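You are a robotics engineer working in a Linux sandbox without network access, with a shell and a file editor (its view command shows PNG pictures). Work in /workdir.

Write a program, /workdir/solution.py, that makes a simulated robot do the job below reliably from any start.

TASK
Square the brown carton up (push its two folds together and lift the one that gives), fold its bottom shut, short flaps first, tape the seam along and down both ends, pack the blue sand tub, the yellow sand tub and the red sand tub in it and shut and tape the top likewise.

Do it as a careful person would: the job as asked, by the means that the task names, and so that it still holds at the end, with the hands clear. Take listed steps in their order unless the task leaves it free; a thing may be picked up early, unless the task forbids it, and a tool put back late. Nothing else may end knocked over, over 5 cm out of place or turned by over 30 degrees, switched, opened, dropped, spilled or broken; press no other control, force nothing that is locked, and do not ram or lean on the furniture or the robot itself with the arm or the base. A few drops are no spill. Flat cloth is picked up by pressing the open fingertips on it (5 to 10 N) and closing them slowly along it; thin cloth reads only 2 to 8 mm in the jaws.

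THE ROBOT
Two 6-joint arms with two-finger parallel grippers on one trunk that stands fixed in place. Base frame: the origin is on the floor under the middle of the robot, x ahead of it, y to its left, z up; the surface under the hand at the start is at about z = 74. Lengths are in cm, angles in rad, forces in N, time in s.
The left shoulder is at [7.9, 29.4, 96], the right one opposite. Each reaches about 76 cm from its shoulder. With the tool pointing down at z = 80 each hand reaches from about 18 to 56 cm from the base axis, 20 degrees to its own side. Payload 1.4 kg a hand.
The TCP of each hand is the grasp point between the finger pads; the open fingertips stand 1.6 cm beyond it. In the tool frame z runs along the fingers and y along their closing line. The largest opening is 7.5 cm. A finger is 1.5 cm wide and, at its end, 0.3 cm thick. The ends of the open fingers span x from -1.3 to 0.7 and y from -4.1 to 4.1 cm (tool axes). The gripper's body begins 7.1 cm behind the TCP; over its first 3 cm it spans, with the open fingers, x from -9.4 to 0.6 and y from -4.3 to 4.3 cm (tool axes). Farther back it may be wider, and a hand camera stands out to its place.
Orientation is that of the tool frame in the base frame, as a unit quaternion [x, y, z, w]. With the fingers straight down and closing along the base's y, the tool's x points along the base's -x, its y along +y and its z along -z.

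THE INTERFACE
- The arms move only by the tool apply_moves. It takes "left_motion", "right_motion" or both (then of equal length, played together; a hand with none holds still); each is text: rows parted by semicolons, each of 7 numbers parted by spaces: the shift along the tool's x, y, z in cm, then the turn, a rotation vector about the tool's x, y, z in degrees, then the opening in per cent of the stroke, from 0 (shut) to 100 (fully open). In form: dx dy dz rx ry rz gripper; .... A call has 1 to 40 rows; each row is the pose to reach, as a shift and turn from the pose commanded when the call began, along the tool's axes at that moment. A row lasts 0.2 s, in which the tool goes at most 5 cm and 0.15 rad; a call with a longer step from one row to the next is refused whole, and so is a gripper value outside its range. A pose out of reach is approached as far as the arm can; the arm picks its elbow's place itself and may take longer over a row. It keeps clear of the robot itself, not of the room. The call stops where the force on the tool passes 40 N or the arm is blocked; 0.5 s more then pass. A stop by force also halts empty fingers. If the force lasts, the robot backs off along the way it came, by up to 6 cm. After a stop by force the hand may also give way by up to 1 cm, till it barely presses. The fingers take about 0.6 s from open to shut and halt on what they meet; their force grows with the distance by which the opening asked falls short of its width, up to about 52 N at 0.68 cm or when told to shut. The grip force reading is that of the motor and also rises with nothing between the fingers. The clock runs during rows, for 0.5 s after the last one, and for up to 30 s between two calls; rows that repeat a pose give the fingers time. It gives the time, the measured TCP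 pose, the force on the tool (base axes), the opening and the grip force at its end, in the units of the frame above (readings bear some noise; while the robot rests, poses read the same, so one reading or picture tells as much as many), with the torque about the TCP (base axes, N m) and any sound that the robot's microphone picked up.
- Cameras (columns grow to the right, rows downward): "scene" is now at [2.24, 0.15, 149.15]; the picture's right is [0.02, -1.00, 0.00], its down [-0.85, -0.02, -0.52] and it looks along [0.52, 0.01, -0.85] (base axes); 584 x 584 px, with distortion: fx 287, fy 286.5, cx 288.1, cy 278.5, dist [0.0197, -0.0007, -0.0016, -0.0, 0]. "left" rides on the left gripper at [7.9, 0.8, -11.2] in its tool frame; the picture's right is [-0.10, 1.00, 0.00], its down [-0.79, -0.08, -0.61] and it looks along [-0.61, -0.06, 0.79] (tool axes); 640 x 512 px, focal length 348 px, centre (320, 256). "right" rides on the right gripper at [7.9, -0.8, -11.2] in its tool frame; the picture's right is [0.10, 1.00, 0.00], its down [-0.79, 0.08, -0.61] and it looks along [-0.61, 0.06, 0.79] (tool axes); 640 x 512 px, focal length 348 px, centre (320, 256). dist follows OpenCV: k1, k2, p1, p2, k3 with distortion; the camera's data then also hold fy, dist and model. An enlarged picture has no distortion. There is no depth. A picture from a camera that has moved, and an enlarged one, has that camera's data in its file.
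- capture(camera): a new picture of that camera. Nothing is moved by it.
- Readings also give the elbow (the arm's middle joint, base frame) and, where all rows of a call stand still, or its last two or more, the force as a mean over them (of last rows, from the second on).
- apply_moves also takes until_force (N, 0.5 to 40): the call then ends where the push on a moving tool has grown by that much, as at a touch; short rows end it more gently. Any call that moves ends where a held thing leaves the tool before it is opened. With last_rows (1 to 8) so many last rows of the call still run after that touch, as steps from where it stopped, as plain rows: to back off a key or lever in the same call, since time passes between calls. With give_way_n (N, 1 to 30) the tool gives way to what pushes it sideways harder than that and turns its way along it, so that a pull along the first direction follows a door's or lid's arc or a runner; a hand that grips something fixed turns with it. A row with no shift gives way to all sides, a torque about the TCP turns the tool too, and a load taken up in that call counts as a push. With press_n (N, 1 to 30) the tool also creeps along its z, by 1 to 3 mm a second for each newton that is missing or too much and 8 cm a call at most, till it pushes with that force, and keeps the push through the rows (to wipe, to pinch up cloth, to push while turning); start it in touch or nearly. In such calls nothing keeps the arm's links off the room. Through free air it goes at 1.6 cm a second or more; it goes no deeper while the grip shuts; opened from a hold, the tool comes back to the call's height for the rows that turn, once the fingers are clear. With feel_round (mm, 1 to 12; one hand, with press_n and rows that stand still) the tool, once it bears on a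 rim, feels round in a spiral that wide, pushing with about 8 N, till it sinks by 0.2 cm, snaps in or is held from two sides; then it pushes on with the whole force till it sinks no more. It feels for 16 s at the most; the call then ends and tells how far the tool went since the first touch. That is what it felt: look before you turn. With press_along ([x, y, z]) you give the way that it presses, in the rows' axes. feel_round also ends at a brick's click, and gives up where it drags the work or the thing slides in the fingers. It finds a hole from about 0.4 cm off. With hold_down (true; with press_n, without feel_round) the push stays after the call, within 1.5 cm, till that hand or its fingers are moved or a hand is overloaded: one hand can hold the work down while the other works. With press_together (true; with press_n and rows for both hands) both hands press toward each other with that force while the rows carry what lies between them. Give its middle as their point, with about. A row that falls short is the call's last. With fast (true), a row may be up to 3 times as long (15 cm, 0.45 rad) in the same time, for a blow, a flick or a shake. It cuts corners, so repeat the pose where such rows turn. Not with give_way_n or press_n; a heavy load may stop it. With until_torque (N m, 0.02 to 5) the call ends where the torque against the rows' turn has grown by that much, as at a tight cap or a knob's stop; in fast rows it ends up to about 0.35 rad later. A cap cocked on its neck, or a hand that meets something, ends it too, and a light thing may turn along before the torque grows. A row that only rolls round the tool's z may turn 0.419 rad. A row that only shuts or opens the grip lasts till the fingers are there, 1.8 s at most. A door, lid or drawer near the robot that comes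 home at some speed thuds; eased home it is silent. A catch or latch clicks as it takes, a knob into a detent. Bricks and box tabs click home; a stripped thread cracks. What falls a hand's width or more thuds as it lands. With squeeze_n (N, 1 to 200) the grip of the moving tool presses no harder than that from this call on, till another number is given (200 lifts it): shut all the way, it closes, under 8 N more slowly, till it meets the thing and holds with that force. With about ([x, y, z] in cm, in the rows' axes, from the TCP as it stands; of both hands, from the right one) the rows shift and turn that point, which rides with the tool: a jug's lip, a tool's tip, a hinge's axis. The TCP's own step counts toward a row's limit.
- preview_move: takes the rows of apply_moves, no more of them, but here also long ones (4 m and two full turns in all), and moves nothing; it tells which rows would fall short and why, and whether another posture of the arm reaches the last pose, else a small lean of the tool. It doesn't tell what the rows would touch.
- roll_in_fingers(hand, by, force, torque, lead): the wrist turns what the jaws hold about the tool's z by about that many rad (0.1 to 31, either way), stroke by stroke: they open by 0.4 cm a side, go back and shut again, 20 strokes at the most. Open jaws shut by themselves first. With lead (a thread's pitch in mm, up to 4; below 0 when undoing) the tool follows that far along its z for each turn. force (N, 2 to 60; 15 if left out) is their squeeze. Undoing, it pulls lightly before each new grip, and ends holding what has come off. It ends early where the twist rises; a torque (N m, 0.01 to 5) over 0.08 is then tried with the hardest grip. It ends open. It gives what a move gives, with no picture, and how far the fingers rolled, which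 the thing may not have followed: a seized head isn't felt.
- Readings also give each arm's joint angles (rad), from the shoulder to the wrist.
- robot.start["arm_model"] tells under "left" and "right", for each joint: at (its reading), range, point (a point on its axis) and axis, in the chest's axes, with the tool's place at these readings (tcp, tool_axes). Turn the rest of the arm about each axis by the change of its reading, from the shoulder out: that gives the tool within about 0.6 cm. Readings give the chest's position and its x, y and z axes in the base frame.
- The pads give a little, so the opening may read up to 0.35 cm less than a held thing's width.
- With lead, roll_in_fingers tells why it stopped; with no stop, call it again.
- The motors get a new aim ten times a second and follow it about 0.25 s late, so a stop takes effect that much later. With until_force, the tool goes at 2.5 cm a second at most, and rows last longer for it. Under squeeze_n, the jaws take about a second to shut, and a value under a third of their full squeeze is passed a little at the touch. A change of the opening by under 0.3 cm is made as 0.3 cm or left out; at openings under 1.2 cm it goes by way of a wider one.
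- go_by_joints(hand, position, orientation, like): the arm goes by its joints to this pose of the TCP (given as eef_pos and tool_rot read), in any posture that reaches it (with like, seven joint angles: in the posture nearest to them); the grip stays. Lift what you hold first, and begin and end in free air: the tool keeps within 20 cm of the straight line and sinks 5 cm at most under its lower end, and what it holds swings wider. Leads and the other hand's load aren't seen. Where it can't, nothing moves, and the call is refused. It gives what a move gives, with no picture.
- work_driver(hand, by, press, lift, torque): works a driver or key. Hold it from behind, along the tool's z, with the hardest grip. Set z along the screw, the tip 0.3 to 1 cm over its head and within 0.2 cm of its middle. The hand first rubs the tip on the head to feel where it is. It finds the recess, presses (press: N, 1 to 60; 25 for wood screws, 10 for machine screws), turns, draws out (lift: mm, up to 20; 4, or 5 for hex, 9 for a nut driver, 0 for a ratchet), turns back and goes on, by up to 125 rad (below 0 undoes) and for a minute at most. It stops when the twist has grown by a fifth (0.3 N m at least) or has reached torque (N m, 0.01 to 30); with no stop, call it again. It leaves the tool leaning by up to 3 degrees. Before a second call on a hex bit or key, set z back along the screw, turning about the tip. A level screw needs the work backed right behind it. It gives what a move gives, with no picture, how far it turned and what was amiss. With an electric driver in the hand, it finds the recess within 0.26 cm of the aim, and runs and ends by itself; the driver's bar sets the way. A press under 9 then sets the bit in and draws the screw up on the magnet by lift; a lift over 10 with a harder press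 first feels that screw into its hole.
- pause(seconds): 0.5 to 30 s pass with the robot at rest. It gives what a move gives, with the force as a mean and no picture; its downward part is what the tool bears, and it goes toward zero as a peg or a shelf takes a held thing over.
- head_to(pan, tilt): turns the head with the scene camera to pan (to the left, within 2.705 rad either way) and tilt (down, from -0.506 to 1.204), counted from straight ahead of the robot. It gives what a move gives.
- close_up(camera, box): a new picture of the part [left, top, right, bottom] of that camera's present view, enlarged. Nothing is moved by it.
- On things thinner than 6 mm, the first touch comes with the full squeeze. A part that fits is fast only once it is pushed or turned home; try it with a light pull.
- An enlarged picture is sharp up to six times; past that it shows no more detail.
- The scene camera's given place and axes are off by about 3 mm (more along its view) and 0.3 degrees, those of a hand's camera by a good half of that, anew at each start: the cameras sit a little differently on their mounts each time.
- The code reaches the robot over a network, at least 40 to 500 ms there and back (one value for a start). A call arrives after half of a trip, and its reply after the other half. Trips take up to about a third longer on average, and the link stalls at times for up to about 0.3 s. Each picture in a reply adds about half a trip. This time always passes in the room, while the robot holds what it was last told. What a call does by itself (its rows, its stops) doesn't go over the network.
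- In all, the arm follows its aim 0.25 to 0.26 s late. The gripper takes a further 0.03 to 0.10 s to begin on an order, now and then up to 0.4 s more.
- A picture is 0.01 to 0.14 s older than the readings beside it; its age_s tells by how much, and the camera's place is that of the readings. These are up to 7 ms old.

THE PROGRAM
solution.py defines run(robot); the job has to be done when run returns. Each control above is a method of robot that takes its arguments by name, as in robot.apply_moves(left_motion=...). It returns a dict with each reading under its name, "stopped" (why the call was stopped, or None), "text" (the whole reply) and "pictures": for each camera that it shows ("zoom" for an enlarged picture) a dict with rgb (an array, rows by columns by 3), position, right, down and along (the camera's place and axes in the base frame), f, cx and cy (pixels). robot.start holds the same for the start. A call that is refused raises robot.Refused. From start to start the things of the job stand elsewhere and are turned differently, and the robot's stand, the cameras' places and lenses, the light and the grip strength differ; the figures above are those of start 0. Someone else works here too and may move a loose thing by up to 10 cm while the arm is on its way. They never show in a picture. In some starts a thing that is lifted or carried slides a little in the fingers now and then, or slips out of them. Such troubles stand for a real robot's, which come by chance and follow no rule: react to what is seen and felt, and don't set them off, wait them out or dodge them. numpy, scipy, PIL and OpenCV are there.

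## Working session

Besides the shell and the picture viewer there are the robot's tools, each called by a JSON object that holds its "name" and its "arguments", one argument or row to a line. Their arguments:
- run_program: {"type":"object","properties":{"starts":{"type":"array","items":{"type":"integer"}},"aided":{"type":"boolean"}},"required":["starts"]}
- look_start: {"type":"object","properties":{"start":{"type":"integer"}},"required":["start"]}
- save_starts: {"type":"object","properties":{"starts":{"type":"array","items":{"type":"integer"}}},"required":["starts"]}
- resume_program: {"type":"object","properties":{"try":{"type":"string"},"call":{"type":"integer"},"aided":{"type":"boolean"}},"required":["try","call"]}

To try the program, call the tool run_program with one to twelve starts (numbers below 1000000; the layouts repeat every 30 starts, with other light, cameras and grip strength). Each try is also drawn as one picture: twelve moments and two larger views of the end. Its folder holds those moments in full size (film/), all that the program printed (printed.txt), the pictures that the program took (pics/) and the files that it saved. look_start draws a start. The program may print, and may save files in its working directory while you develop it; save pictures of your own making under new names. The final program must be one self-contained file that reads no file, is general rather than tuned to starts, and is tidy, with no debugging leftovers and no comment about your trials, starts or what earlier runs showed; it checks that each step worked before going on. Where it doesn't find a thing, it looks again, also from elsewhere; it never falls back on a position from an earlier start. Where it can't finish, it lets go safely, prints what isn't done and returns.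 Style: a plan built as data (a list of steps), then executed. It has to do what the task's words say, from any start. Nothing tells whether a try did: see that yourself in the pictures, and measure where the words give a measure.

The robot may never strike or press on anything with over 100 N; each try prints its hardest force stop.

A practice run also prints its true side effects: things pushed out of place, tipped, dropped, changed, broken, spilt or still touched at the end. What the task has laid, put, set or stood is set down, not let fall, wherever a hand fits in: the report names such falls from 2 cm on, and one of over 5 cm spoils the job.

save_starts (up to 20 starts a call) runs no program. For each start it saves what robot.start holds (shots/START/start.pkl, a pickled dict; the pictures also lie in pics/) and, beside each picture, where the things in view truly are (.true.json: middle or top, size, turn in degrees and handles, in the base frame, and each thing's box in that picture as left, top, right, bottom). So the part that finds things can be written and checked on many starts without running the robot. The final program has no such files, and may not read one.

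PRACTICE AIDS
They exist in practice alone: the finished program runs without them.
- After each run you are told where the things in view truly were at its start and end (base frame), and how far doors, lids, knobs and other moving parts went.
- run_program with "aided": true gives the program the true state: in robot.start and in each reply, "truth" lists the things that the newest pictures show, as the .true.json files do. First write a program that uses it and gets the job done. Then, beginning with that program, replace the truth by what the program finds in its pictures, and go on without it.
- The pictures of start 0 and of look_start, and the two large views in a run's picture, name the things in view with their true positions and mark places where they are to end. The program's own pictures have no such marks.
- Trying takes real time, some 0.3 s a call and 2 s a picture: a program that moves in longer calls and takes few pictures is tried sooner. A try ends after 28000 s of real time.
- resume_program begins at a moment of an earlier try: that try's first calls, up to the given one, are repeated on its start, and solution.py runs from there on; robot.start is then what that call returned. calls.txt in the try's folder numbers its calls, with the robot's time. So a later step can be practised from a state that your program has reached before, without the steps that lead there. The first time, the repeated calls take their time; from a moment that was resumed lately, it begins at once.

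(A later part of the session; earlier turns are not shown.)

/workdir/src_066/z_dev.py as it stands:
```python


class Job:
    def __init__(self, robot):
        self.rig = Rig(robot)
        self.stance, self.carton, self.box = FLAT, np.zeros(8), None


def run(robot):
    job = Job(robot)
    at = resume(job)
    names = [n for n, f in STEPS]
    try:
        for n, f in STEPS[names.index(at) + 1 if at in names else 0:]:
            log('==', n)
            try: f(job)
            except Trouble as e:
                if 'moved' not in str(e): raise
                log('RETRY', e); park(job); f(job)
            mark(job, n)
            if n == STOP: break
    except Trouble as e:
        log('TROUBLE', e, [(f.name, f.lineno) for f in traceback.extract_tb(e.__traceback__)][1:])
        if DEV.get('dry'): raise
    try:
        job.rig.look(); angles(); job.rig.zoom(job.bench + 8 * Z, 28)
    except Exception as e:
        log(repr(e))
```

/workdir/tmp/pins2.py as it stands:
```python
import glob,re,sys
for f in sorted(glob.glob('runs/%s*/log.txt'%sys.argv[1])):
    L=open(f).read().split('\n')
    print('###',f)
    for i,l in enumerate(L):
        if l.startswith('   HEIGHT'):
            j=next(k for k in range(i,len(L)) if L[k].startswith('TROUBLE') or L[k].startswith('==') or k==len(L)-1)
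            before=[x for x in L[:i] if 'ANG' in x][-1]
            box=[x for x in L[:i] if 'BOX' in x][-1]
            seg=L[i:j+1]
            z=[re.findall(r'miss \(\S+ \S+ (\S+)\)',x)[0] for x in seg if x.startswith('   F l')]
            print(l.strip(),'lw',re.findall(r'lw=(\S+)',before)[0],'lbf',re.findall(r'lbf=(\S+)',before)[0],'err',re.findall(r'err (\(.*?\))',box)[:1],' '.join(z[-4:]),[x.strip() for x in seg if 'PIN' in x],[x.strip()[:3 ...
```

{"name": "run_program", "arguments": {
  "starts": [197,53,1,104,107,11],
  "aided": true
}}

```text
start 197: the program ran to its end; ended at 573 s after 281 calls; force stops 0; side effects: order tray was pushed out of place; picture: runs/124_start197/film.png
truly, at the start (base frame, cm): blue sand tub middle [49.8, 7.0, 76.5], turned -88.0 degrees; brown carton inside top [49.9, -22.3, 81.8], turned -105.0 degrees; yellow sand tub middle [55.7, -0.9, 76.5], turned -51.0 degrees; red sand tub middle [58.8, 8.5, 76.5], turned -81.0 degrees; brown carton front bottom flap middle [45.7, -21.2, 74.2], turned to 0.0 degrees (shut 90.0, open 0.0); brown carton back bottom flap middle [41.7, -35.6, 75.1], turned to 0.0 degrees (shut 90.0, open 0.0); brown carton left bottom flap middle [47.0, -17.9, 74.8], turned to 0.0 degrees (shut 90.0, open 0.0); brown carton back wall middle [50.3, -38.0, 75.1], turned to 178.0 degrees (shut 90.0, open 0.0); brown carton left wall middle [55.2, -20.1, 74.8], turned to 2.0 degrees (shut 90.0, open 0.0); folded yellow t-shirt middle [56.8, 30.8, 77.1], turned -89.0 degrees; folded yellow t-shirt middle [57.9, 30.1, 75.0], turned -91.0 degrees; brown carton left top flap middle [63.3, -22.3, 74.8], turned to 0.0 degrees (shut 90.0, open 0.0); brown carton front top flap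 middle [62.8, -25.8, 74.2], turned to 0.0 degrees (shut 90.0, open 0.0); brown carton back top flap middle [58.9, -40.3, 75.1], turned to 0.0 degrees (shut 90.0, open 0.0)
truly, at the end (base frame, cm): brown carton middle [57.9, -19.5, 74.2], turned -90.0 degrees; blue sand tub middle [51.0, 17.9, 76.5], turned -103.0 degrees; yellow sand tub middle [54.8, 7.0, 76.5], turned -71.0 degrees; red sand tub middle [60.1, 17.1, 76.5], turned -97.0 degrees; brown carton right bottom flap middle [49.5, -30.7, 81.9], turned to 0.3 degrees (shut 90.0, open 0.0); folded yellow t-shirt middle [56.5, 33.1, 77.1], turned -81.0 degrees; brown carton back bottom flap middle [49.0, -19.5, 89.6], turned to -0.3 degrees (shut 90.0, open 0.0); folded yellow t-shirt middle [57.8, 33.1, 75.0], turned -83.0 degrees
truly, parts that move: brown carton front bottom flap turns from 90 (shut) to 0 (open) degrees: 0 at the start, 0 to 1.2 on the way, -0 at the end; brown carton back bottom flap turns from 90 (shut) to 0 (open) degrees: 0 at the start, -0.3 to 0.5 on the way, -0.3 at the end; brown carton left bottom flap turns from 90 (shut) to 0 (open) degrees: 0 at the start, 0 to 1.4 on the way, 0.3 at the end; brown carton back wall turns from 90 (shut) to 0 (open) degrees: 178 at the start, 45 to 178 on the way, 89.7 at the end; brown carton left wall turns from 90 (shut) to 0 (open) degrees: 2 at the start, 2 to 135 on the way, 90.3 at the end; brown carton left top flap turns from 90 (shut) to 0 (open) degrees: 0 at the start, 0 to 0.1 on the way, 0 at the end; brown carton front top flap turns from 90 (shut) to 0 (open) degrees: 0 at the start, 0 to 0.6 on the way, 0.3 at the end; brown carton back top flap turns from 90 (shut) to 0 (open) degrees: 0 at the start, 0 to 0.2 on the way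, 0.2 at the end
Trouble with "square the carton": the flat carton does not open.
Trouble with "square the carton": test.

start 53: the program ran to its end; ended at 481 s after 233 calls; force stops 0; side effects: none; picture: runs/124_start53/film.png
truly, at the start (base frame, cm): brown carton middle [41.4, -25.7, 74.2], turned -85.0 degrees; blue sand tub middle [49.1, 4.8, 76.5], turned -113.0 degrees; brown carton inside top [36.9, -26.0, 81.8], turned -85.0 degrees; yellow sand tub middle [51.3, -4.8, 76.5], turned -75.0 degrees; red sand tub middle [58.0, 2.5, 76.5], turned -106.0 degrees; brown carton front bottom flap middle [32.5, -26.4, 74.2], turned to 0.0 degrees (shut 90.0, open 0.0); brown carton left bottom flap middle [32.6, -22.9, 74.8], turned to 0.0 degrees (shut 90.0, open 0.0); brown carton left wall middle [41.0, -22.2, 74.8], turned to 2.0 degrees (shut 90.0, open 0.0); brown carton back bottom flap middle [33.8, -41.4, 75.1], turned to 0.0 degrees (shut 90.0, open 0.0); brown carton back wall middle [42.7, -40.6, 75.1], turned to 178.0 degrees (shut 90.0, open 0.0); brown carton left top flap middle [49.5, -21.4, 74.8], turned to 0.0 degrees (shut 90.0, open 0.0); brown carton front top flap middle [50.2, -24.9, 74.2], turned to 0.0 degrees (shut 90.0, open 0.0); brown carton back top flap middle [51.5, -39.8, 75.1], turned to 0.0 degrees (shut 90.0, open 0.0); folded yellow t-shirt middle [46.8, 25.8, 77.1], turned -89.0 degrees; folded yellow t-shirt middle [47.9, 25.1, 75.0], turned -91.0 degrees; order tray middle [52.8, -0.2, 74.6], turned -94.0 degrees
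truly, at the end (base frame, cm): brown carton middle [52.6, -22.6, 74.2], turned -89.0 degrees; blue sand tub middle [49.1, 5.5, 76.5], turned -109.0 degrees; yellow sand tub middle [51.8, -3.9, 76.5], turned -72.0 degrees; red sand tub middle [58.0, 3.7, 76.5], turned -102.0 degrees; brown carton right bottom flap middle [44.2, -33.9, 81.9], turned to 0.0 degrees (shut 90.0, open 0.0); brown carton back bottom flap middle [43.7, -22.7, 89.5], turned to 0.1 degrees (shut 90.0, open 0.0); folded yellow t-shirt middle [46.8, 25.8, 77.1], turned -89.0 degrees; folded yellow t-shirt middle [47.9, 25.1, 75.0], turned -91.0 degrees; brown carton right wall middle [52.7, -33.8, 81.9], turned to 90.2 degrees (shut 90.0, open 0.0); brown carton back wall middle [52.6, -22.5, 89.5], turned to 89.8 degrees (shut 90.0, open 0.0); red tape gun middle [50.4, -66.9, 76.9], turned -8.0 degrees; brown carton front bottom flap middle [43.7, -22.7, 74.2], turned to -0.1 degrees (shut 90.0, open 0.0)
truly, parts that move: brown carton front bottom flap turns from 90 (shut) to 0 (open) degrees: 0 at the start, -0.1 to 0.3 on the way, -0.1 at the end; brown carton left bottom flap turns from 90 (shut) to 0 (open) degrees: 0 at the start, 0 to 0.5 on the way, 0.4 at the end; brown carton left wall turns from 90 (shut) to 0 (open) degrees: 2 at the start, 2 to 135 on the way, 90.2 at the end; brown carton back bottom flap turns from 90 (shut) to 0 (open) degrees: 0 at the start, 0 to 0.1 on the way, 0.1 at the end; brown carton back wall turns from 90 (shut) to 0 (open) degrees: 178 at the start, 45 to 178 on the way, 89.8 at the end; brown carton left top flap turns from 90 (shut) to 0 (open) degrees: 0 at the start, 0 to 0.3 on the way, 0.3 at the end; brown carton front top flap turns from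 90 (shut) to 0 (open) degrees: 0 at the start, 0 to 0.4 on the way, 0.4 at the end; brown carton back top flap turns from 90 (shut) to 0 (open) degrees: 0 at the start, 0 to 0.2 on the way, 0.2 at the end
Trouble with "square the carton": the flat carton does not open.
Trouble with "square the carton": test.

start 1: the program ran to its end; ended at 472 s after 235 calls; force stops 0; side effects: none; picture: runs/124_start1/film.png
truly, at the start (base frame, cm): brown carton middle [46.4, -19.4, 74.2], turned -78.0 degrees; blue sand tub middle [48.6, 13.9, 76.5], turned -108.0 degrees; brown carton inside top [42.1, -20.3, 81.8], turned -78.0 degrees; yellow sand tub middle [51.6, 4.6, 76.5], turned -70.0 degrees; red sand tub middle [57.7, 12.4, 76.5], turned -101.0 degrees; brown carton left bottom flap middle [37.4, -17.7, 74.8], turned to 0.0 degrees (shut 90.0, open 0.0); brown carton front bottom flap middle [37.8, -21.3, 74.2], turned to 0.0 degrees (shut 90.0, open 0.0); brown carton left wall middle [45.7, -15.9, 74.8], turned to 2.0 degrees (shut 90.0, open 0.0); brown carton back bottom flap middle [41.0, -35.9, 75.1], turned to 0.0 degrees (shut 90.0, open 0.0); folded yellow t-shirt middle [51.8, 35.8, 77.1], turned -89.0 degrees; brown carton left top flap middle [54.0, -14.1, 74.8], turned to 0.0 degrees (shut 90.0, open 0.0); brown carton back wall middle [49.7, -34.0, 75.1], turned to 178.0 degrees (shut 90.0, open 0.0); brown carton front top flap middle [55.1, -17.5, 74.2], turned to 0.0 degrees (shut 90.0, open 0.0); folded yellow t-shirt middle [52.9, 35.1, 75.0], turned -91.0 degrees; brown carton back top flap middle [58.3, -32.1, 75.1], turned to 0.0 degrees (shut 90.0, open 0.0); order tray middle [52.7, 9.3, 74.6], turned -89.0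 degrees
truly, at the end (base frame, cm): brown carton middle [53.1, -19.1, 74.2], turned -90.0 degrees; blue sand tub middle [48.6, 13.9, 76.5], turned -108.0 degrees; yellow sand tub middle [51.6, 4.6, 76.5], turned -70.0 degrees; red sand tub middle [57.7, 12.4, 76.5], turned -101.0 degrees; brown carton right bottom flap middle [44.6, -30.2, 81.9], turned to 0.0 degrees (shut 90.0, open 0.0); folded yellow t-shirt middle [51.8, 35.8, 77.1], turned -89.0 degrees; folded yellow t-shirt middle [52.9, 35.1, 75.0], turned -91.0 degrees; brown carton back bottom flap middle [44.2, -19.0, 89.5], turned to 0.4 degrees (shut 90.0, open 0.0); brown carton right wall middle [53.1, -30.2, 81.9], turned to 90.2 degrees (shut 90.0, open 0.0)
truly, parts that move: brown carton left bottom flap turns from 90 (shut) to 0 (open) degrees: 0 at the start, 0 to 0.3 on the way, 0.3 at the end; brown carton front bottom flap turns from 90 (shut) to 0 (open) degrees: 0 at the start, -0.1 to 0.1 on the way, -0 at the end; brown carton left wall turns from 90 (shut) to 0 (open) degrees: 2 at the start, 2 to 135 on the way, 90.2 at the end; brown carton back bottom flap turns from 90 (shut) to 0 (open) degrees: 0 at the start, 0 to 0.5 on the way, 0.4 at the end; brown carton left top flap turns from 90 (shut) to 0 (open) degrees: 0 at the start, 0 to 0.1 on the way, 0.1 at the end; brown carton back wall turns from 90 (shut) to 0 (open) degrees: 178 at the start, 45 to 178 on the way, 89.8 at the end; brown carton front top flap turns from 90 (shut) to 0 (open) degrees: 0 at the start, 0 to 0.2 on the way, 0.2 at the end; brown carton back top flap turns from 90 (shut) to 0 (open) degrees: 0 at the start, 0 to 0.2 on the way, 0.2 at the end
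Trouble with "square the carton": the flat carton does not open.
Trouble with "square the carton": test.

start 104: the program ran to its end; ended at 517 s after 220 calls; force stops 0; side effects: none; picture: runs/124_start104/film.png
truly, at the start (base frame, cm): blue sand tub middle [49.5, 3.7, 76.5], turned -109.0 degrees; brown carton inside top [47.0, -26.0, 81.8], turned -90.0 degrees; yellow sand tub middle [52.3, -5.7, 76.5], turned -71.0 degrees; red sand tub middle [58.5, 2.0, 76.5], turned -102.0 degrees; folded yellow t-shirt middle [51.8, 25.8, 77.1], turned -89.0 degrees; brown carton left bottom flap middle [43.0, -22.5, 74.8], turned to 0.0 degrees (shut 90.0, open 0.0); folded yellow t-shirt middle [52.9, 25.1, 75.0], turned -91.0 degrees; brown carton front bottom flap middle [42.6, -26.0, 74.2], turned to 0.0 degrees (shut 90.0, open 0.0); brown carton left wall middle [51.5, -22.5, 74.8], turned to 2.0 degrees (shut 90.0, open 0.0); brown carton back bottom flap middle [42.6, -41.0, 75.1], turned to 0.0 degrees (shut 90.0, open 0.0); order tray middle [53.5, -1.0, 74.6], turned -90.0 degrees; brown carton left top flap middle [60.0, -22.5, 74.8], turned to 0.0 degrees (shut 90.0, open 0.0); brown carton back wall middle [51.5, -41.0, 75.1], turned to 178.0 degrees (shut 90.0, open 0.0); brown carton front top flap middle [60.4, -26.0, 74.2], turned to 0.0 degrees (shut 90.0, open 0.0); white dish middle [72.5, 28.0, 75.1], turned -90.0 degrees
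truly, at the end (base frame, cm): brown carton middle [52.9, -22.9, 74.2], turned -91.0 degrees; blue sand tub middle [49.6, 4.1, 76.5], turned -109.0 degrees; yellow sand tub middle [52.0, -2.7, 76.5], turned -73.0 degrees; red sand tub middle [58.5, 2.3, 76.5], turned -103.0 degrees; brown carton right bottom flap middle [44.3, -33.9, 81.9], turned to 0.0 degrees (shut 90.0, open 0.0); brown carton back bottom flap middle [44.1, -22.6, 89.5], turned to 0.4 degrees (shut 90.0, open 0.0); folded yellow t-shirt middle [51.8, 25.8, 77.1], turned -89.0 degrees; brown carton right wall middle [52.8, -34.0, 81.9], turned to 90.5 degrees (shut 90.0, open 0.0); folded yellow t-shirt middle [52.9, 25.1, 75.0], turned -91.0 degrees; brown carton front bottom flap middle [44.1, -22.8, 74.2], turned to -0.0 degrees (shut 90.0, open 0.0); brown carton back wall middle [53.0, -22.8, 89.5], turned to 89.5 degrees (shut 90.0, open 0.0)
truly, parts that move: brown carton left bottom flap turns from 90 (shut) to 0 (open) degrees: 0 at the start, 0 to 0.5 on the way, 0.5 at the end; brown carton front bottom flap turns from 90 (shut) to 0 (open) degrees: 0 at the start, -0.1 to 0.1 on the way, -0 at the end; brown carton left wall turns from 90 (shut) to 0 (open) degrees: 2 at the start, 2 to 135 on the way, 90.5 at the end; brown carton back bottom flap turns from 90 (shut) to 0 (open) degrees: 0 at the start, 0 to 0.5 on the way, 0.4 at the end; brown carton left top flap turns from 90 (shut) to 0 (open) degrees: 0 at the start, 0 to 0.1 on the way, 0.1 at the end; brown carton back wall turns from 90 (shut) to 0 (open) degrees: 178 at the start, 45 to 178 on the way, 89.5 at the end; brown carton front top flap turns from 90 (shut) to 0 (open) degrees: 0 at the start, 0 to 0.2 on the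 way, 0.2 at the end; brown carton back top flap turns from 90 (shut) to 0 (open) degrees: 0 at the start, 0 to 0.2 on the way, 0.2 at the end
Trouble with "square the carton": the flat carton does not open.
Trouble with "square the carton": test.

start 107: the program ran to its end; ended at 509 s after 236 calls; force stops 0; side effects: none; picture: runs/124_start107/film.png
truly, at the start (base frame, cm): blue sand tub middle [49.8, 7.0, 76.5], turned -88.0 degrees; brown carton inside top [49.9, -22.3, 81.8], turned -105.0 degrees; yellow sand tub middle [55.7, -0.9, 76.5], turned -51.0 degrees; red sand tub middle [58.8, 8.5, 76.5], turned -81.0 degrees; brown carton left bottom flap middle [47.0, -17.9, 74.8], turned to 0.0 degrees (shut 90.0, open 0.0); brown carton front bottom flap middle [45.7, -21.2, 74.2], turned to 0.0 degrees (shut 90.0, open 0.0); brown carton back bottom flap middle [41.7, -35.6, 75.1], turned to 0.0 degrees (shut 90.0, open 0.0); folded yellow t-shirt middle [56.8, 30.8, 77.1], turned -89.0 degrees; brown carton left wall middle [55.2, -20.1, 74.8], turned to 2.0 degrees (shut 90.0, open 0.0); folded yellow t-shirt middle [57.9, 30.1, 75.0], turned -91.0 degrees; brown carton back wall middle [50.3, -38.0, 75.1], turned to 178.0 degrees (shut 90.0, open 0.0); order tray middle [55.2, 4.0, 74.6], turned -69.0 degrees; brown carton left top flap middle [63.3, -22.3, 74.8], turned to 0.0 degrees (shut 90.0, open 0.0); brown carton front top flap middle [62.8, -25.8, 74.2], turned to 0.0 degrees (shut 90.0, open 0.0)
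truly, at the end (base frame, cm): brown carton middle [58.7, -20.1, 74.2], turned -90.0 degrees; blue sand tub middle [50.0, 8.6, 76.5], turned -92.0 degrees; yellow sand tub middle [55.9, 1.2, 76.5], turned -57.0 degrees; red sand tub middle [59.2, 9.5, 76.5], turned -86.0 degrees; brown carton right bottom flap middle [50.2, -31.2, 81.9], turned to 0.0 degrees (shut 90.0, open 0.0); folded yellow t-shirt middle [56.8, 30.8, 77.1], turned -89.0 degrees; brown carton back bottom flap middle [49.8, -20.0, 89.5], turned to 0.4 degrees (shut 90.0, open 0.0); folded yellow t-shirt middle [57.9, 30.1, 75.0], turned -91.0 degrees
truly, parts that move: brown carton left bottom flap turns from 90 (shut) to 0 (open) degrees: 0 at the start, 0 to 0.5 on the way, 0.5 at the end; brown carton front bottom flap turns from 90 (shut) to 0 (open) degrees: 0 at the start, 0 to 0.2 on the way, -0 at the end; brown carton back bottom flap turns from 90 (shut) to 0 (open) degrees: 0 at the start, 0 to 0.4 on the way, 0.4 at the end; brown carton left wall turns from 90 (shut) to 0 (open) degrees: 2 at the start, 2 to 135 on the way, 90.3 at the end; brown carton back wall turns from 90 (shut) to 0 (open) degrees: 178 at the start, 45 to 178 on the way, 89.7 at the end; brown carton left top flap turns from 90 (shut) to 0 (open) degrees: 0 at the start, 0 to 0.1 on the way, 0.1 at the end; brown carton front top flap turns from 90 (shut) to 0 (open) degrees: 0 at the start, 0 to 0 on the way, 0 at the end; brown carton right bottom flap turns from 90 (shut) to 0 (open) degrees: -0 at the start, -0 to -0 on the way, 0 at the end
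Trouble with "square the carton": the flat carton does not open.
Trouble with "square the carton": test.

start 11: the program ran to its end; ended at 432 s after 221 calls; force stops 0; side effects: none; picture: runs/124_start11/film.png
truly, at the start (base frame, cm): blue sand tub middle [47.7, 8.3, 76.5], turned -96.0 degrees; brown carton inside top [42.8, -21.9, 81.8], turned -97.0 degrees; yellow sand tub middle [52.6, -0.2, 76.5], turned -58.0 degrees; red sand tub middle [56.9, 8.7, 76.5], turned -89.0 degrees; brown carton left bottom flap middle [39.2, -18.0, 74.8], turned to 0.0 degrees (shut 90.0, open 0.0); brown carton front bottom flap middle [38.4, -21.4, 74.2], turned to 0.0 degrees (shut 90.0, open 0.0); brown carton left wall middle [47.7, -18.9, 74.8], turned to 2.0 degrees (shut 90.0, open 0.0); brown carton back bottom flap middle [36.7, -36.3, 75.1], turned to 0.0 degrees (shut 90.0, open 0.0); folded yellow t-shirt middle [51.8, 30.8, 77.1], turned -89.0 degrees; brown carton back wall middle [45.6, -37.3, 75.1], turned to 178.0 degrees (shut 90.0, open 0.0); folded yellow t-shirt middle [52.9, 30.1, 75.0], turned -91.0 degrees; brown carton left top flap middle [56.1, -19.9, 74.8], turned to 0.0 degrees (shut 90.0, open 0.0); brown carton front top flap middle [56.1, -23.4, 74.2], turned to 0.0 degrees (shut 90.0, open 0.0); order tray middle [52.7, 4.6, 74.6], turned -77.0 degrees; brown carton back top flap middle [54.4, -38.3, 75.1], turned to 0.0 degrees (shut 90.0, open 0.0)
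truly, at the end (base frame, cm): brown carton middle [53.4, -19.1, 74.2], turned -91.0 degrees; blue sand tub middle [47.7, 8.4, 76.5], turned -96.0 degrees; yellow sand tub middle [52.6, -0.1, 76.5], turned -58.0 degrees; red sand tub middle [56.9, 8.8, 76.5], turned -89.0 degrees; brown carton right bottom flap middle [44.6, -30.1, 81.9], turned to 0.0 degrees (shut 90.0, open 0.0); folded yellow t-shirt middle [51.8, 30.8, 77.1], turned -89.0 degrees; folded yellow t-shirt middle [52.9, 30.1, 75.0], turned -91.0 degrees; brown carton back bottom flap middle [44.5, -18.8, 89.5], turned to 0.4 degrees (shut 90.0, open 0.0); brown carton right wall middle [53.1, -30.3, 81.9], turned to 90.2 degrees (shut 90.0, open 0.0)
truly, parts that move: brown carton left bottom flap turns from 90 (shut) to 0 (open) degrees: 0 at the start, 0 to 1.1 on the way, 1.1 at the end; brown carton front bottom flap turns from 90 (shut) to 0 (open) degrees: 0 at the start, -0.1 to 0.2 on the way, -0 at the end; brown carton left wall turns from 90 (shut) to 0 (open) degrees: 2 at the start, 2 to 135 on the way, 90.2 at the end; brown carton back bottom flap turns from 90 (shut) to 0 (open) degrees: 0 at the start, 0 to 0.4 on the way, 0.4 at the end; brown carton back wall turns from 90 (shut) to 0 (open) degrees: 178 at the start, 45 to 178 on the way, 89.8 at the end; brown carton left top flap turns from 90 (shut) to 0 (open) degrees: 0 at the start, 0 to 0.1 on the way, 0.1 at the end; brown carton front top flap turns from 90 (shut) to 0 (open) degrees: 0 at the start, 0 to 0.2 on the way, 0.2 at the end; brown carton back top flap turns from 90 (shut) to 0 (open) degrees: 0 at the start, 0 to 0.2 on the way, 0.2 at the end
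Trouble with "square the carton": the flat carton does not open.
Trouble with "square the carton": test.
```

```bash
cd /workdir && ./py tmp/pins2.py 124; grep -v "^   F l\|OFF" runs/124_start197/log.txt | sed -n '/== 3/,$p' | cut -c1-190 | head -150
```

```text
### runs/124_start1/log.txt
HEIGHT 0.6 lw 2 lbf 0 err ['(-0.2 0.1 0.1)'] -0.2 -0.3 0.0 0.0 ['PIN (3.2 -0.6 0.4) (-0.5 -0.3 -0.4)'] ['OPENING (0.5 3.0 8.3 -22.3) misfit '] TROUBLE the flat carton does not open [(
HEIGHT 0.6 lw 2 lbf 0 err ['(-0.2 0.1 0.1)'] -0.2 -0.6 -0.0 -0.1 ['PIN (3.2 -0.6 0.4) (-0.3 -0.2 -0.3)'] ['OPENING (1.0 -0.6 0.1 1.1) misfit 0'] TROUBLE test [('square', 1453)]
HEIGHT 0.6 lw 3 lbf 0 err ['(-0.3 0.2 0.1)'] 0.1 -0.6 -0.1 -0.1 ['PIN (3.2 -0.7 0.3) (-0.3 -0.2 -0.3)'] ['OPENING (0.7 -0.6 -0.4 1.4) misfit '] 
### runs/124_start104/log.txt
HEIGHT 0.6 lw 2 lbf 0 err ['(0.4 -0.2 0.1)'] -0.4 -0.7 0.1 0.0 ['PIN (3.0 -0.5 0.3) (-0.4 -0.3 -0.3)'] ['OPENING (1.7 1.6 5.4 -25.8) misfit '] TROUBLE the flat carton does not open [(
HEIGHT 0.6 lw 2 lbf 0 err ['(0.4 -0.2 0.0)'] -0.4 -0.4 0.1 0.1 ['PIN (3.1 -0.6 0.4) (-0.4 -0.3 -0.3)'] ['OPENING (1.0 -0.3 0.6 -0.8) misfit '] TROUBLE test [('square', 1453)]
HEIGHT 0.6 lw 3 lbf 0 err ['(0.4 -0.3 0.0)'] -0.4 -0.7 0.1 -0.0 ['PIN (3.1 -0.7 0.4) (-0.5 -0.3 -0.3)'] ['OPENING (0.7 -0.6 -0.8 1.4) misfit '] 
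### runs/124_start107/log.txt
HEIGHT 0.6 lw 2 lbf 0 err ['(0.4 -0.2 0.1)'] -0.7 -0.1 -0.1 0.1 ['PIN (3.2 -0.5 0.2) (-0.3 -0.1 -0.1)'] ['OPENING (0.8 2.9 7.8 -26.6) misfit '] TROUBLE the flat carton does not open [(
HEIGHT 0.6 lw 2 lbf 0 err ['(0.4 -0.1 0.1)'] -0.7 -0.3 -0.0 0.0 ['PIN (3.1 -0.7 0.2) (-0.3 -0.1 -0.1)'] ['OPENING (1.2 -0.1 0.4 -4.2) misfit '] TROUBLE test [('square', 1453)]
HEIGHT 0.6 lw 3 lbf 0 err ['(0.5 -0.2 -0.0)'] -0.4 -0.5 0.1 -0.0 ['PIN (3.2 -0.7 0.3) (-0.2 0.0 -0.2)'] ['OPENING (1.0 -0.4 -1.2 -0.5) misfit'] 
### runs/124_start11/log.txt
HEIGHT 0.6 lw 2 lbf 0 err ['(-0.4 0.1 0.1)'] 0.1 -0.4 -0.3 -0.1 ['PIN (3.1 -0.5 0.3) (-0.2 -0.2 -0.3)'] ['OPENING (0.4 1.6 9.2 -22.1) misfit '] TROUBLE the flat carton does not open [(
HEIGHT 0.6 lw 2 lbf 0 err ['(-0.2 0.0 0.0)'] -0.2 -0.2 0.1 0.0 ['PIN (3.2 -0.5 0.3) (-0.3 -0.1 -0.3)'] ['OPENING (1.0 -0.5 0.7 -0.4) misfit '] TROUBLE test [('square', 1453)]
HEIGHT 0.6 lw 3 lbf 0 err ['(-0.2 0.0 0.0)'] -0.2 -0.4 -0.1 0.0 ['PIN (3.2 -0.8 0.3) (-0.3 -0.2 -0.3)'] ['OPENING (0.7 -0.7 -0.1 1.1) misfit '] 
### runs/124_start197/log.txt
HEIGHT 0.6 lw 2 lbf 0 err ['(0.0 -0.1 0.1)'] -0.2 -0.7 0.1 0.0 ['PIN (3.1 -0.6 0.2) (-0.1 -0.1 -0.2)'] ['OPENING (1.5 2.1 7.9 -26.0) misfit '] TROUBLE the flat carton does not open [(
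HEIGHT 0.6 lw 2 lbf 0 err ['(-0.0 -0.1 0.0)'] -0.4 -0.6 0.2 0.2 ['PIN (3.2 -0.5 0.2) (-0.2 -0.1 -0.1)'] ['OPENING (1.4 -0.1 -0.6 -2.9) misfit'] TROUBLE test [('square', 1453)]
HEIGHT 0.6 lw 3 lbf 0 err ['(0.0 -0.2 -0.0)'] -0.6 -0.4 -0.1 0.1 ['PIN (3.1 -0.5 0.2) (-0.4 -0.2 -0.1)'] ['OPENING (1.0 -0.3 -1.7 -1.2) misfit'] == 3 slide the flat carton into reach
HEIGHT 0.6 lw 2 lbf -0 err ['(-0.0 -0.1 0.1)'] -0.5 -0.4 0.1 0.1 ['PIN (3.3 -0.6 0.3) (-0.3 -0.1 -0.2)'] ['OPENING (1.1 -0.4 -0.7 0.9) misfit '] 
### runs/124_start53/log.txt
HEIGHT 0.6 lw 2 lbf 0 err ['(0.1 -0.5 0.1)'] -0.2 -0.2 -0.2 -0.0 ['PIN (3.1 -0.5 0.4) (-0.3 -0.2 -0.3)'] ['OPENING (2.0 2.4 3.4 -28.9) misfit '] TROUBLE the flat carton does not open [(
HEIGHT 0.6 lw 2 lbf -0 err ['(0.1 -0.5 0.1)'] -0.1 -0.9 0.3 -0.2 ['PIN (3.1 -0.6 0.3) (-0.4 -0.3 -0.3)'] ['OPENING (0.7 -0.2 1.3 -2.1) misfit '] TROUBLE test [('square', 1453)]
HEIGHT 0.6 lw 3 lbf 0 err ['(0.1 -0.5 0.1)'] -0.2 -0.1 -0.0 0.0 ['PIN (3.1 -0.5 0.4) (-0.3 -0.2 -0.3)'] ['OPENING (0.5 -0.4 -0.2 0.3) misfit '] 
== 3 slide the flat carton into reach
   BOX flat (54.5 -23.9 73.0 2.0 0.0 0.0 0.0 0.0) misfit 0.02 err (0.1 -0.1 -0.0) yaw -0.1 skew 2
   ANG Bbf=0 Btf=0 Bw=178 fbf=0 ftf=0 lbf=0 ltf=0 lw=2 rbf=0 [54.5, -23.7, 74.2] -107.0 0
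   lean left (45, -85) 0.2
t188 l (52.7 -16.0 78.9) e(-0.1 0.2 -0.1) w0.0 
   lean right (25, 0) 0.2
t192 r (46.6 -36.1 79.2) e(0.1 -0.2 0.2) w0.0 
   CONFIRM (-0.1 -0.0 -0.1 0.4) misfit 0.03 gain 0.00
t196 l (52.7 -16.0 74.9) e(0.0 0.2 0.0) F(0.0 0.0 -7.0)lag 7.0*0.75 w0.0 r (46.6 -36.1 75.2) e(0.1 0.0 0.3) F(0.0 0.0 -7.0)lag 3.2*1.00 w0.0 
t204 l (53.2 -13.8 78.9) e(-0.1 -0.0 -0.2) w0.0 r (53.4 -35.1 79.5) e(-0.2 -0.0 -0.5) w0.0 
t210 l (22.0 42.0 97.0) e(0.2 -0.2 0.2) w0.0 
t215 r (20.0 -50.0 97.0) e(0.2 0.0 0.1) w0.0 
   BOX flat (57.0 -21.2 90.6 2.4 0.0 0.0 0.0 0.0) misfit 0.02 err (0.0 -0.1 0.0) yaw -0.3 skew 2
   ANG Bbf=0 Btf=0 Bw=178 fbf=0 ftf=0 lbf=0 ltf=0 lw=2 rbf=0 [56.9, -21.1, 74.2] -89.0 0
MARK 3 214.7
== 4 square the carton
   BOX flat (56.9 -21.2 90.6 2.5 0.0 0.0 0.0 0.0) misfit 0.02 err (0.0 -0.1 0.1) yaw -0.3 skew 2
   ANG Bbf=0 Btf=0 Bw=178 fbf=0 ftf=0 lbf=0 ltf=0 lw=2 rbf=0 [56.9, -21.1, 74.2] -89.0 0
   ELBOW 1.00 (4.8 -6.4 -6.0)
t224 l (42.4 -22.8 80.0) e(0.1 0.1 0.4) w0.0 
t230 r (55.7 -48.4 80.0) e(-0.2 -0.1 0.2) w7.5 
   CONFIRM (0.0 0.0 -0.1 0.1) misfit 0.02 gain 0.00
t232 l (42.4 -22.8 75.0) e(-0.0 0.2 0.3) w0.0 r (55.7 -48.4 75.0) e(-0.2 -0.2 0.3) w7.5 
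t234 r (55.7 -48.4 74.7) e(-0.2 -0.3 -0.3) F(0.0 0.0 -7.0)lag 3.5*1.00 w7.5 
t236 r (55.7 -48.4 74.3) e(-0.1 -0.1 0.4) w7.5 
t238 l (42.4 -22.8 74.7) e(-0.2 0.2 -0.3) F(0.0 0.0 -7.0)lag 6.3*0.60 w0.0 
   HEIGHT 0.6
t245 l (45.6 -22.8 73.7) e(-0.1 -0.6 1.1) w0.0 
t247 l (45.5 -23.4 74.8) e(-0.1 -0.1 -0.2) F(1.5 -2.7 -10.0)lag 7.2*0.60 w0.0 
   PIN (3.1 -0.6 0.2) (-0.1 -0.1 -0.2)
t248 r (55.7 -46.7 74.8) e(0.3 -0.4 -0.1) F(-0.0 4.0 0.0)lag 3.3*1.00 w7.5 
   ANG Bbf=0 Btf=0 Bw=176 fbf=-0 ftf=0 lbf=0 ltf=0 lw=4 rbf=0 [58.2, -21.2, 74.2] -89.0 0
t250 l (42.9 -23.5 75.2) e(0.3 0.1 -0.6) w0.0 
t254 r (55.7 -42.5 84.8) e(-0.4 -0.0 -0.8) F(-0.0 1.4 -1.4)lag 1.2*1.00 w7.5 
   OPENING (1.5 2.1 7.9 -26.0) misfit 0.08
   ANG Bbf=0 Btf=0 Bw=176 fbf=-0 ftf=0 lbf=0 ltf=0 lw=4 rbf=0 [57.5, -17.8, 77.0] -88.0 15
t257 r (55.7 -46.7 74.5) e(0.3 0.1 0.4) w7.5 
TROUBLE the flat carton does not open [('square', 1456)]
   BENT 0
   ANG Bbf=0 Btf=0 Bw=178 fbf=-0 ftf=0 lbf=0 ltf=0 lw=2 rbf=-0 [57.6, -18.1, 74.2] -87.0 0
t258 l (43.2 -23.3 74.6) e(0.1 0.1 -0.0) w0.0 r (56.0 -46.6 74.9) e(0.1 -0.1 0.1) w7.5 
t259 l (42.5 -22.3 76.8) e(0.0 0.0 -0.2) w0.0 
t260 r (55.3 -47.5 77.2) e(-0.2 0.3 -0.4) w7.5 
t261 r (54.6 -48.3 79.4) e(-0.2 0.2 -0.6) w7.5 
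t262 r (54.0 -49.2 81.7) e(-0.1 0.1 -0.6) w7.5 
t262 r (53.3 -50.1 83.9) e(0.0 -0.1 0.0) w7.5 
t270 l (22.0 42.0 97.0) e(0.1 0.1 0.1) w0.0 
t276 r (20.0 -50.0 97.0) e(0.0 -0.1 0.0) w7.5 
   BOX flat (57.4 -18.2 92.5 3.2 0.0 0.0 0.0 0.0) misfit 0.03 0.20 err (-0.2 -0.1 0.1) yaw -0.1 skew 2
   ANG Bbf=0 Btf=0 Bw=178 fbf=-0 ftf=0 lbf=0 ltf=0 lw=2 rbf=-0 [57.6, -18.1, 74.2] -87.0 0
FAILED 4 square the carton
== 3 slide the flat carton into reach
   BOX flat (57.5 -18.2 92.5 2.4 0.0 0.0 0.0 0.0) misfit 0.02 err (-0.0 -0.1 0.0) yaw -0.1 skew 2
   ANG Bbf=0 Btf=0 Bw=178 fbf=-0 ftf=0 lbf=0 ltf=0 lw=2 rbf=-0 [57.6, -18.1, 74.2] -87.0 0
   lean left (45, -85) 0.2
t285 l (53.2 -11.4 78.9) e(0.1 0.1 0.3) w0.0 
   lean right (25, 0) 0.2
t290 r (54.2 -32.4 79.2) e(-0.3 0.0 0.0) w0.0 
   CONFIRM (-0.0 -0.1 -0.1 0.4) misfit 0.02 gain 0.00
t293 l (53.2 -11.4 74.9) e(0.0 0.3 -0.0) F(0.0 0.0 -7.0)lag 7.0*0.80 w0.0 r (54.2 -32.4 75.2) e(0.1 -0.0 0.4) F(0.0 0.0 -7.0)lag 3.9*1.00 w0.0 
t300 l (53.6 -13.8 78.9) e(-0.1 0.2 -0.4) w0.0 r (53.2 -35.0 79.6) e(-0.2 -0.0 -0.4) w0.0 
t306 l (22.0 42.0 97.0) e(0.1 0.0 -0.0) w0.0 
t311 r (20.0 -50.0 97.0) e(0.1 -0.0 0.1) w0.0 
   BOX flat (57.6 -20.9 88.3 2.5 0.0 0.0 0.0 0.0) misfit 0.02 err (-0.0 -0.1 0.0) yaw 0.0 skew 2
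   ANG Bbf=0 Btf=0 Bw=178 fbf=0 ftf=0 lbf=0 ltf=0 lw=2 rbf=0 [57.7, -20.8, 74.2] -91.0 0
MARK 3 310.6
== 4 square the carton
   BOX flat (57.6 -20.9 88.3 2.4 0.0 0.0 0.0 0.0) misfit 0.02 err (-0.0 -0.1 0.0) yaw 0.1 skew 2
   ANG Bbf=0 Btf=0 Bw=178 fbf=0 ftf=0 lbf=0 ltf=0 lw=2 rbf=0 [57.7, -20.8, 74.2] -91.0 0
   ELBOW 0.91 (4.9 -5.9 -6.5)
t320 l (43.1 -22.0 80.0) e(-0.1 -0.1 0.4) w0.0 
t326 r (55.3 -48.0 80.0) e(0.0 -0.2 0.1) w7.5 
   CONFIRM (0.1 0.0 -0.2 -0.1) misfit 0.02 gain 0.00
t327 l (43.1 -22.0 75.0) e(-0.1 0.1 0.1) w0.0 r (55.3 -48.0 75.0) e(0.1 -0.3 0.3) w7.5 
t330 r (55.3 -48.0 74.7) e(-0.1 -0.5 -0.3) F(0.0 0.0 -7.0)lag 3.5*1.00 w7.4 
t331 r (55.3 -48.0 74.3) e(0.0 -0.2 0.3) w7.5 
t334 l (43.1 -22.0 74.7) e(-0.2 0.3 -0.3) F(0.0 0.0 -7.0)lag 6.3*0.65 w0.0 
   HEIGHT 0.6
t341 l (46.3 -22.1 73.7) e(0.0 -0.4 1.1) w0.0 
t342 l (46.3 -22.5 74.8) e(-0.2 -0.1 -0.1) F(1.4 -2.7 -10.0)lag 7.4*0.65 w0.0 
   PIN (3.2 -0.5 0.2) (-0.2 -0.1 -0.1)
t344 r (55.4 -46.3 74.8) e(0.3 -0.2 -0.1) F(0.1 4.0 0.0)lag 3.0*1.00 w7.5 
   ANG Bbf=0 Btf=0 Bw=176 fbf=-0 ftf=0 lbf=0 ltf=0 lw=4 rbf=0 [59.1, -20.9, 74.2] -92.0 0
t348 r (55.5 -42.1 84.8) e(0.1 -1.0 -1.2) F(0.0 1.4 -1.4)lag 2.1*1.00 w7.5 
   OPENING (1.4 -0.1 -0.6 -2.9) misfit 0.03
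   ANG Bbf=0 Btf=0 Bw=139 fbf=0 ftf=0 lbf=0 ltf=0 lw=41 rbf=0 [59.1, -20.8, 74.2] -91.0 0
t350 r (55.4 -46.3 74.5) e(0.0 -0.2 0.4) w7.5 
TROUBLE test [('square', 1453)]
   BENT 0
   ANG Bbf=0 Btf=0 Bw=167 fbf=-0 ftf=0 lbf=0 ltf=0 lw=13 rbf=0 [59.1, -20.8, 74.2] -91.0 0
t352 l (46.2 -22.5 74.6) e(0.1 -0.2 0.2) w0.0 r (55.4 -46.5 74.9) e(-0.0 -0.1 0.1) w7.5 
t354 l (45.8 -21.7 78.3) e(0.2 0.0 -0.3) w0.0 
t354 r (54.7 -47.3 77.1) e(-0.3 0.1 -0.6) w7.5 
t356 r (54.0 -48.2 79.3) e(-0.1 0.2 -0.7) w7.5 
t356 r (53.3 -49.0 81.6) e(-0.2 0.2 -0.6) w7.5 
t357 r (52.6 -49.9 83.8) e(-0.2 0.2 -0.6) w7.5 
t365 l (22.0 42.0 97.0) e(0.1 0.1 -0.0) w0.0 
t370 r (20.0 -50.0 97.0) e(0.2 -0.1 -0.2) w7.5 
   BOX flat (59.2 -20.9 88.3 13.2 0.0 0.0 0.0 0.0) misfit 0.03 0.18 err (0.1 -0.1 -0.0) yaw -0.2 skew 14
   ANG Bbf=0 Btf=0 Bw=167 fbf=-0 ftf=0 lbf=0 ltf=0 lw=13 rbf=0 [59.1, -20.8, 74.2] -91.0 0
FAILED 4 square the carton
== 3 slide the flat carton into reach
   BOX flat (59.3 -20.9 88.3 12.9 0.0 0.0 0.0 0.0) misfit 0.03 err (0.2 -0.1 -0.1) yaw -0.2 skew 14
   ANG Bbf=0 Btf=0 Bw=167 fbf=-0 ftf=0 lbf=0 ltf=0 lw=13 rbf=0 [59.1, -20.8, 74.2] -91.0 0
   lean left (45, -85) 0.2
t380 l (55.5 -13.8 78.9) e(0.1 0.1 0.2) w0.0 
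   lean right (25, 0) 0.2
t385 r (54.9 -34.8 79.3) e(-0.2 -0.2 0.2) w0.0 
   CONFIRM (-0.2 -0.0 -0.0 0.7) misfit 0.04 gain 0.01
t388 l (55.5 -13.8 74.9) e(-0.1 0.3 -0.0) F(0.0 0.0 -7.0)lag 6.9*0.75 w0.0 r (54.9 -34.8 75.2) e(0.2 -0.4 0.3) F(0.0 0.0 -7.0)lag 4.1*1.00 w0.0 
t395 l (53.4 -13.6 79.0) e(-0.0 -0.1 -0.2) w0.0 r (53.2 -34.9 79.6) e(-0.1 0.0 -0.3) w0.0 
t402 l (22.0 42.0 97.0) e(0.4 -0.2 -0.0) w0.0 
t406 r (20.0 -50.0 97.0) e(-0.0 -0.1 -0.3) w0.0 
   BOX flat (57.4 -20.9 88.0 2.8 0.0 0.0 0.0 0.0) misfit 0.02 err (0.1 -0.2 -0.1) yaw -0.3 skew 3
   ANG Bbf=0 Btf=0 Bw=177 fbf=0 ftf=0 lbf=0 ltf=0 lw=3 rbf=0 [57.3, -20.7, 74.2] -92.0 0
MARK 3 406.0
== 4 square the carton
   BOX flat (57.3 -20.9 88.0 3.1 0.0 0.0 0.0 0.0) misfit 0.02 err (0.0 -0.2 -0.0) yaw -0.3 skew 3
   ANG Bbf=0 Btf=0 Bw=177 fbf=0 ftf=0 lbf=0 ltf=0 lw=3 rbf=0 [57.3, -20.7, 74.2] -92.0 0
   ELBOW 0.94 (4.8 -5.9 -6.5)
t415 l (42.8 -21.9 80.0) e(0.1 0.1 0.2) w0.0 
t421 r (54.9 -48.0 80.0) e(-0.0 -0.3 0.1) w7.5 
   CONFIRM (0.0 0.0 -0.2 0.2) misfit 0.03 gain 0.00
t422 l (42.8 -21.9 75.0) e(0.0 0.2 0.3) w0.0 r (54.9 -48.0 75.0) e(-0.1 -0.3 0.3) w7.5 
t425 r (54.9 -48.0 74.7) e(-0.2 -0.4 -0.3) F(0.0 0.0 -7.0)lag 3.3*1.00 w7.4 
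t427 r (54.9 -48.0 74.2) e(0.1 -0.2 0.5) w7.5 
t429 l (42.8 -21.9 74.7) e(-0.2 0.3 -0.3) F(0.0 0.0 -7.0)lag 6.3*0.65 w0.0 
   HEIGHT 0.6
t436 l (46.0 -22.0 73.7) e(-0.1 -0.4 1.1) w0.0 
t438 l (45.9 -22.4 74.8) e(-0.4 -0.2 -0.1) F(1.4 -2.8 -10.0)lag 7.4*0.65 w0.0 
   PIN (3.1 -0.5 0.2) (-0.4 -0.2 -0.1)
t439 r (54.9 -46.3 74.7) e(0.0 0.7 0.1) F(0.1 4.0 0.0)lag 2.2*1.00 w7.5 
   ANG Bbf=0 Btf=0 Bw=172 fbf=-0 ftf=0 lbf=0 ltf=0 lw=8 rbf=0 [58.4, -20.9, 74.2] -92.0 0
t443 r (55.1 -42.1 84.8) e(-0.3 -0.3 -1.5) F(0.0 1.4 -1.4)lag 1.7*1.00 w7.5 
   OPENING (1.0 -0.3 -1.7 -1.2) misfit 0.03
   ANG Bbf=0 Btf=0 Bw=138 fbf=0 ftf=0 lbf=0 ltf=0 lw=42 rbf=0 [58.4, -20.9, 74.4] -92.0 1
t447 r (55.8 -22.0 83.7) e(0.5 -1.4 0.6) w7.5 
   ANG Bbf=0 Btf=0 Bw=114 fbf=1 ftf=0 lbf=1 ltf=0 lw=66 rbf=0 [57.7, -7.0, 74.2] -85.0 0
t456 r (55.3 -36.4 87.2) e(-0.2 -0.0 -0.4) w7.5 
t458 l (40.3 -21.8 81.0) e(0.1 -0.2 -0.1) w0.0 r (55.2 -40.4 91.2) e(-0.1 0.0 0.1) w7.5 
t467 l (22.0 42.0 97.0) e(0.2 -0.0 -0.1) w0.0 
t471 r (20.0 -50.0 97.0) e(0.1 -0.1 -0.2) w7.5 
   BOX flat (58.2 -7.4 93.7 21.5 0.0 0.0 0.0 0.0) misfit 0.06 0.22 err (0.8 -0.4 -0.4) yaw 0.3 skew 25
   ANG Bbf=-0 Btf=0 Bw=156 fbf=1 ftf=1 lbf=1 ltf=0 lw=24 rbf=0 [57.5, -7.2, 74.2] -87.0 0
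FAILED 4 square the carton
== 3 slide the flat carton into reach
   BOX flat (58.3 -7.4 93.9 21.2 0.0 0.0 0.0 0.0) misfit 0.06 err (0.9 -0.4 -0.5) yaw 0.5 skew 25
   ANG Bbf=-0 Btf=0 Bw=156 fbf=1 ftf=1 lbf=1 ltf=0 lw=24 rbf=0 [57.5, -7.2, 74.2] -87.0 0
   lean left (45, -85) 0.2
t479 l (53.8 -0.7 78.9) e(0.0 0.3 0.0) w0.0 
```

View /workdir/runs/124_start197/film.png

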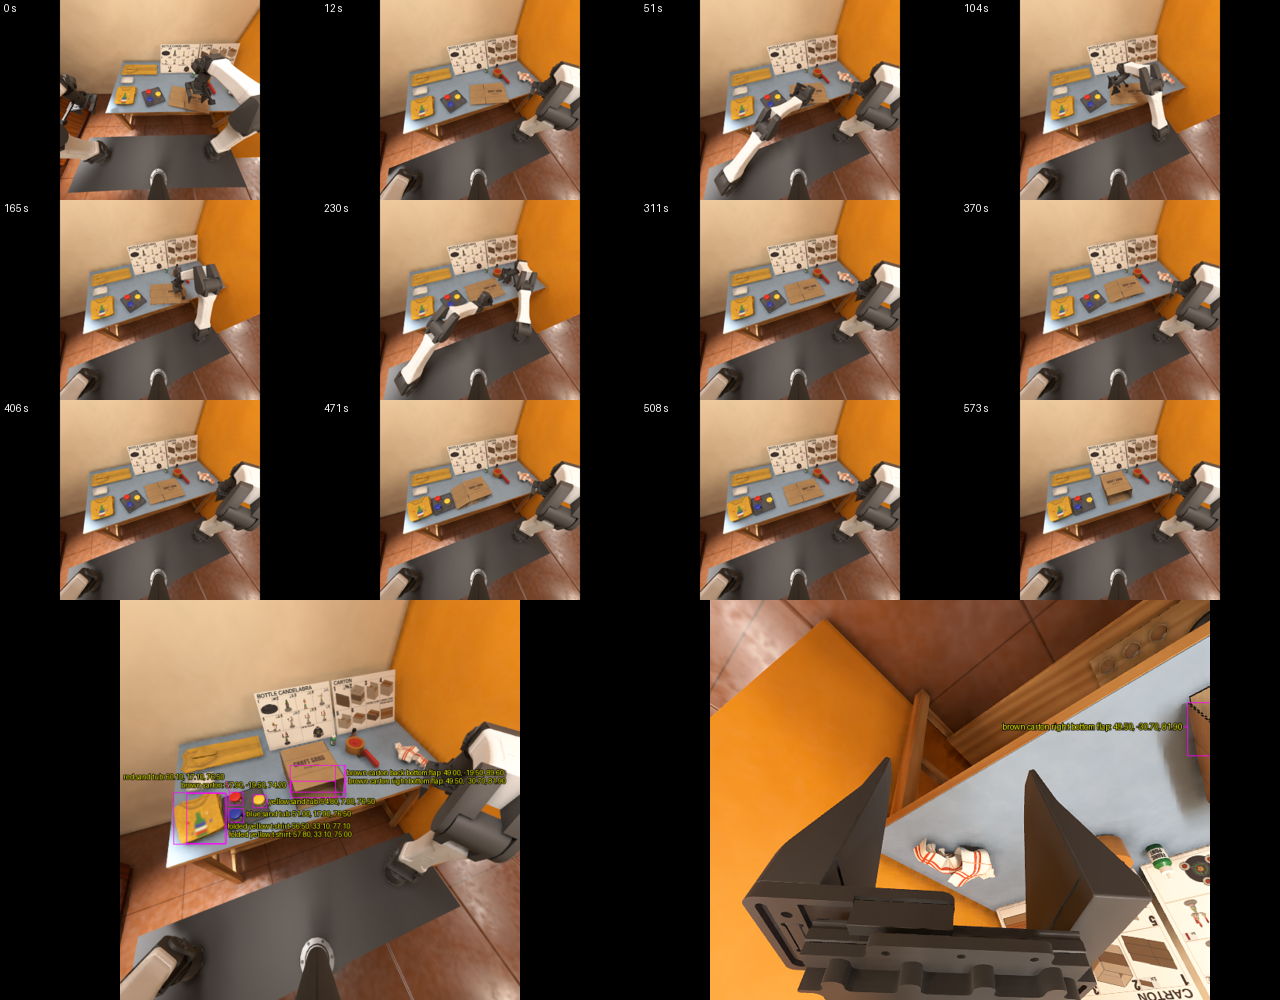

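```bash
cd /workdir && awk '$2>404 && $2<460' runs/124_start197/calls.txt | cut -c1-200; cat src/z_dev.py; grep -n "def angles" -A14 src/*.py
```

```text
206 406.0 s apply_moves
207 406.0 s capture
208 406.1 s close_up
209 406.8 s capture
210 406.9 s close_up
211 414.9 s apply_moves
212 420.7 s apply_moves
213 420.8 s close_up
214 422.3 s apply_moves
215 425.0 s apply_moves
216 426.6 s apply_moves
217 429.4 s apply_moves
218 430.8 s apply_moves
219 431.7 s apply_moves
220 432.5 s apply_moves
221 433.3 s apply_moves
222 434.0 s apply_moves
223 434.8 s apply_moves
224 436.0 s apply_moves
225 437.8 s apply_moves
226 439.3 s apply_moves
227 442.9 s apply_moves
228 442.9 s close_up
229 447.3 s apply_moves
230 453.9 s pause
231 455.8 s apply_moves
232 458.2 s apply_moves


STOP, DEV_ONCE = None, 0
src/dev.py:57:def angles():
src/dev.py-58-    if not TRUTH: return
src/dev.py-59-    ab = lambda n: ''.join(w[0].upper() if w == 'back' else w[0] for w in n.split()[2:])
src/dev.py-60-    c = TRUTH.get('brown carton', {})
src/dev.py-61-    log('   ANG', ' '.join('%s=%.0f' % (ab(n), t['now']) for n, t in sorted(TRUTH.items()) if 'now' in t), c.get('centre'), c.get('yaw'), c.get('tilt'))
src/dev.py-62-
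src/dev.py-63-
src/dev.py-64-def dev_trouble(e):
src/dev.py-65-    log('TROUBLE', e, [(f.name, f.lineno) for f in traceback.extract_tb(e.__traceback__)][1:])
src/dev.py-66-    log('   BENT', *DEV.pop('bent', ()))
src/dev.py-67-    if DEV.get('dry'): raise RuntimeError(e)
src/dev.py-68-    DEV['quiet'] = 0
src/dev.py-69-    try: DEV['rig'].zoom(vec(48, -22, 84), 32); angles()
src/dev.py-70-    except Exception: pass
src/dev.py-71-
```

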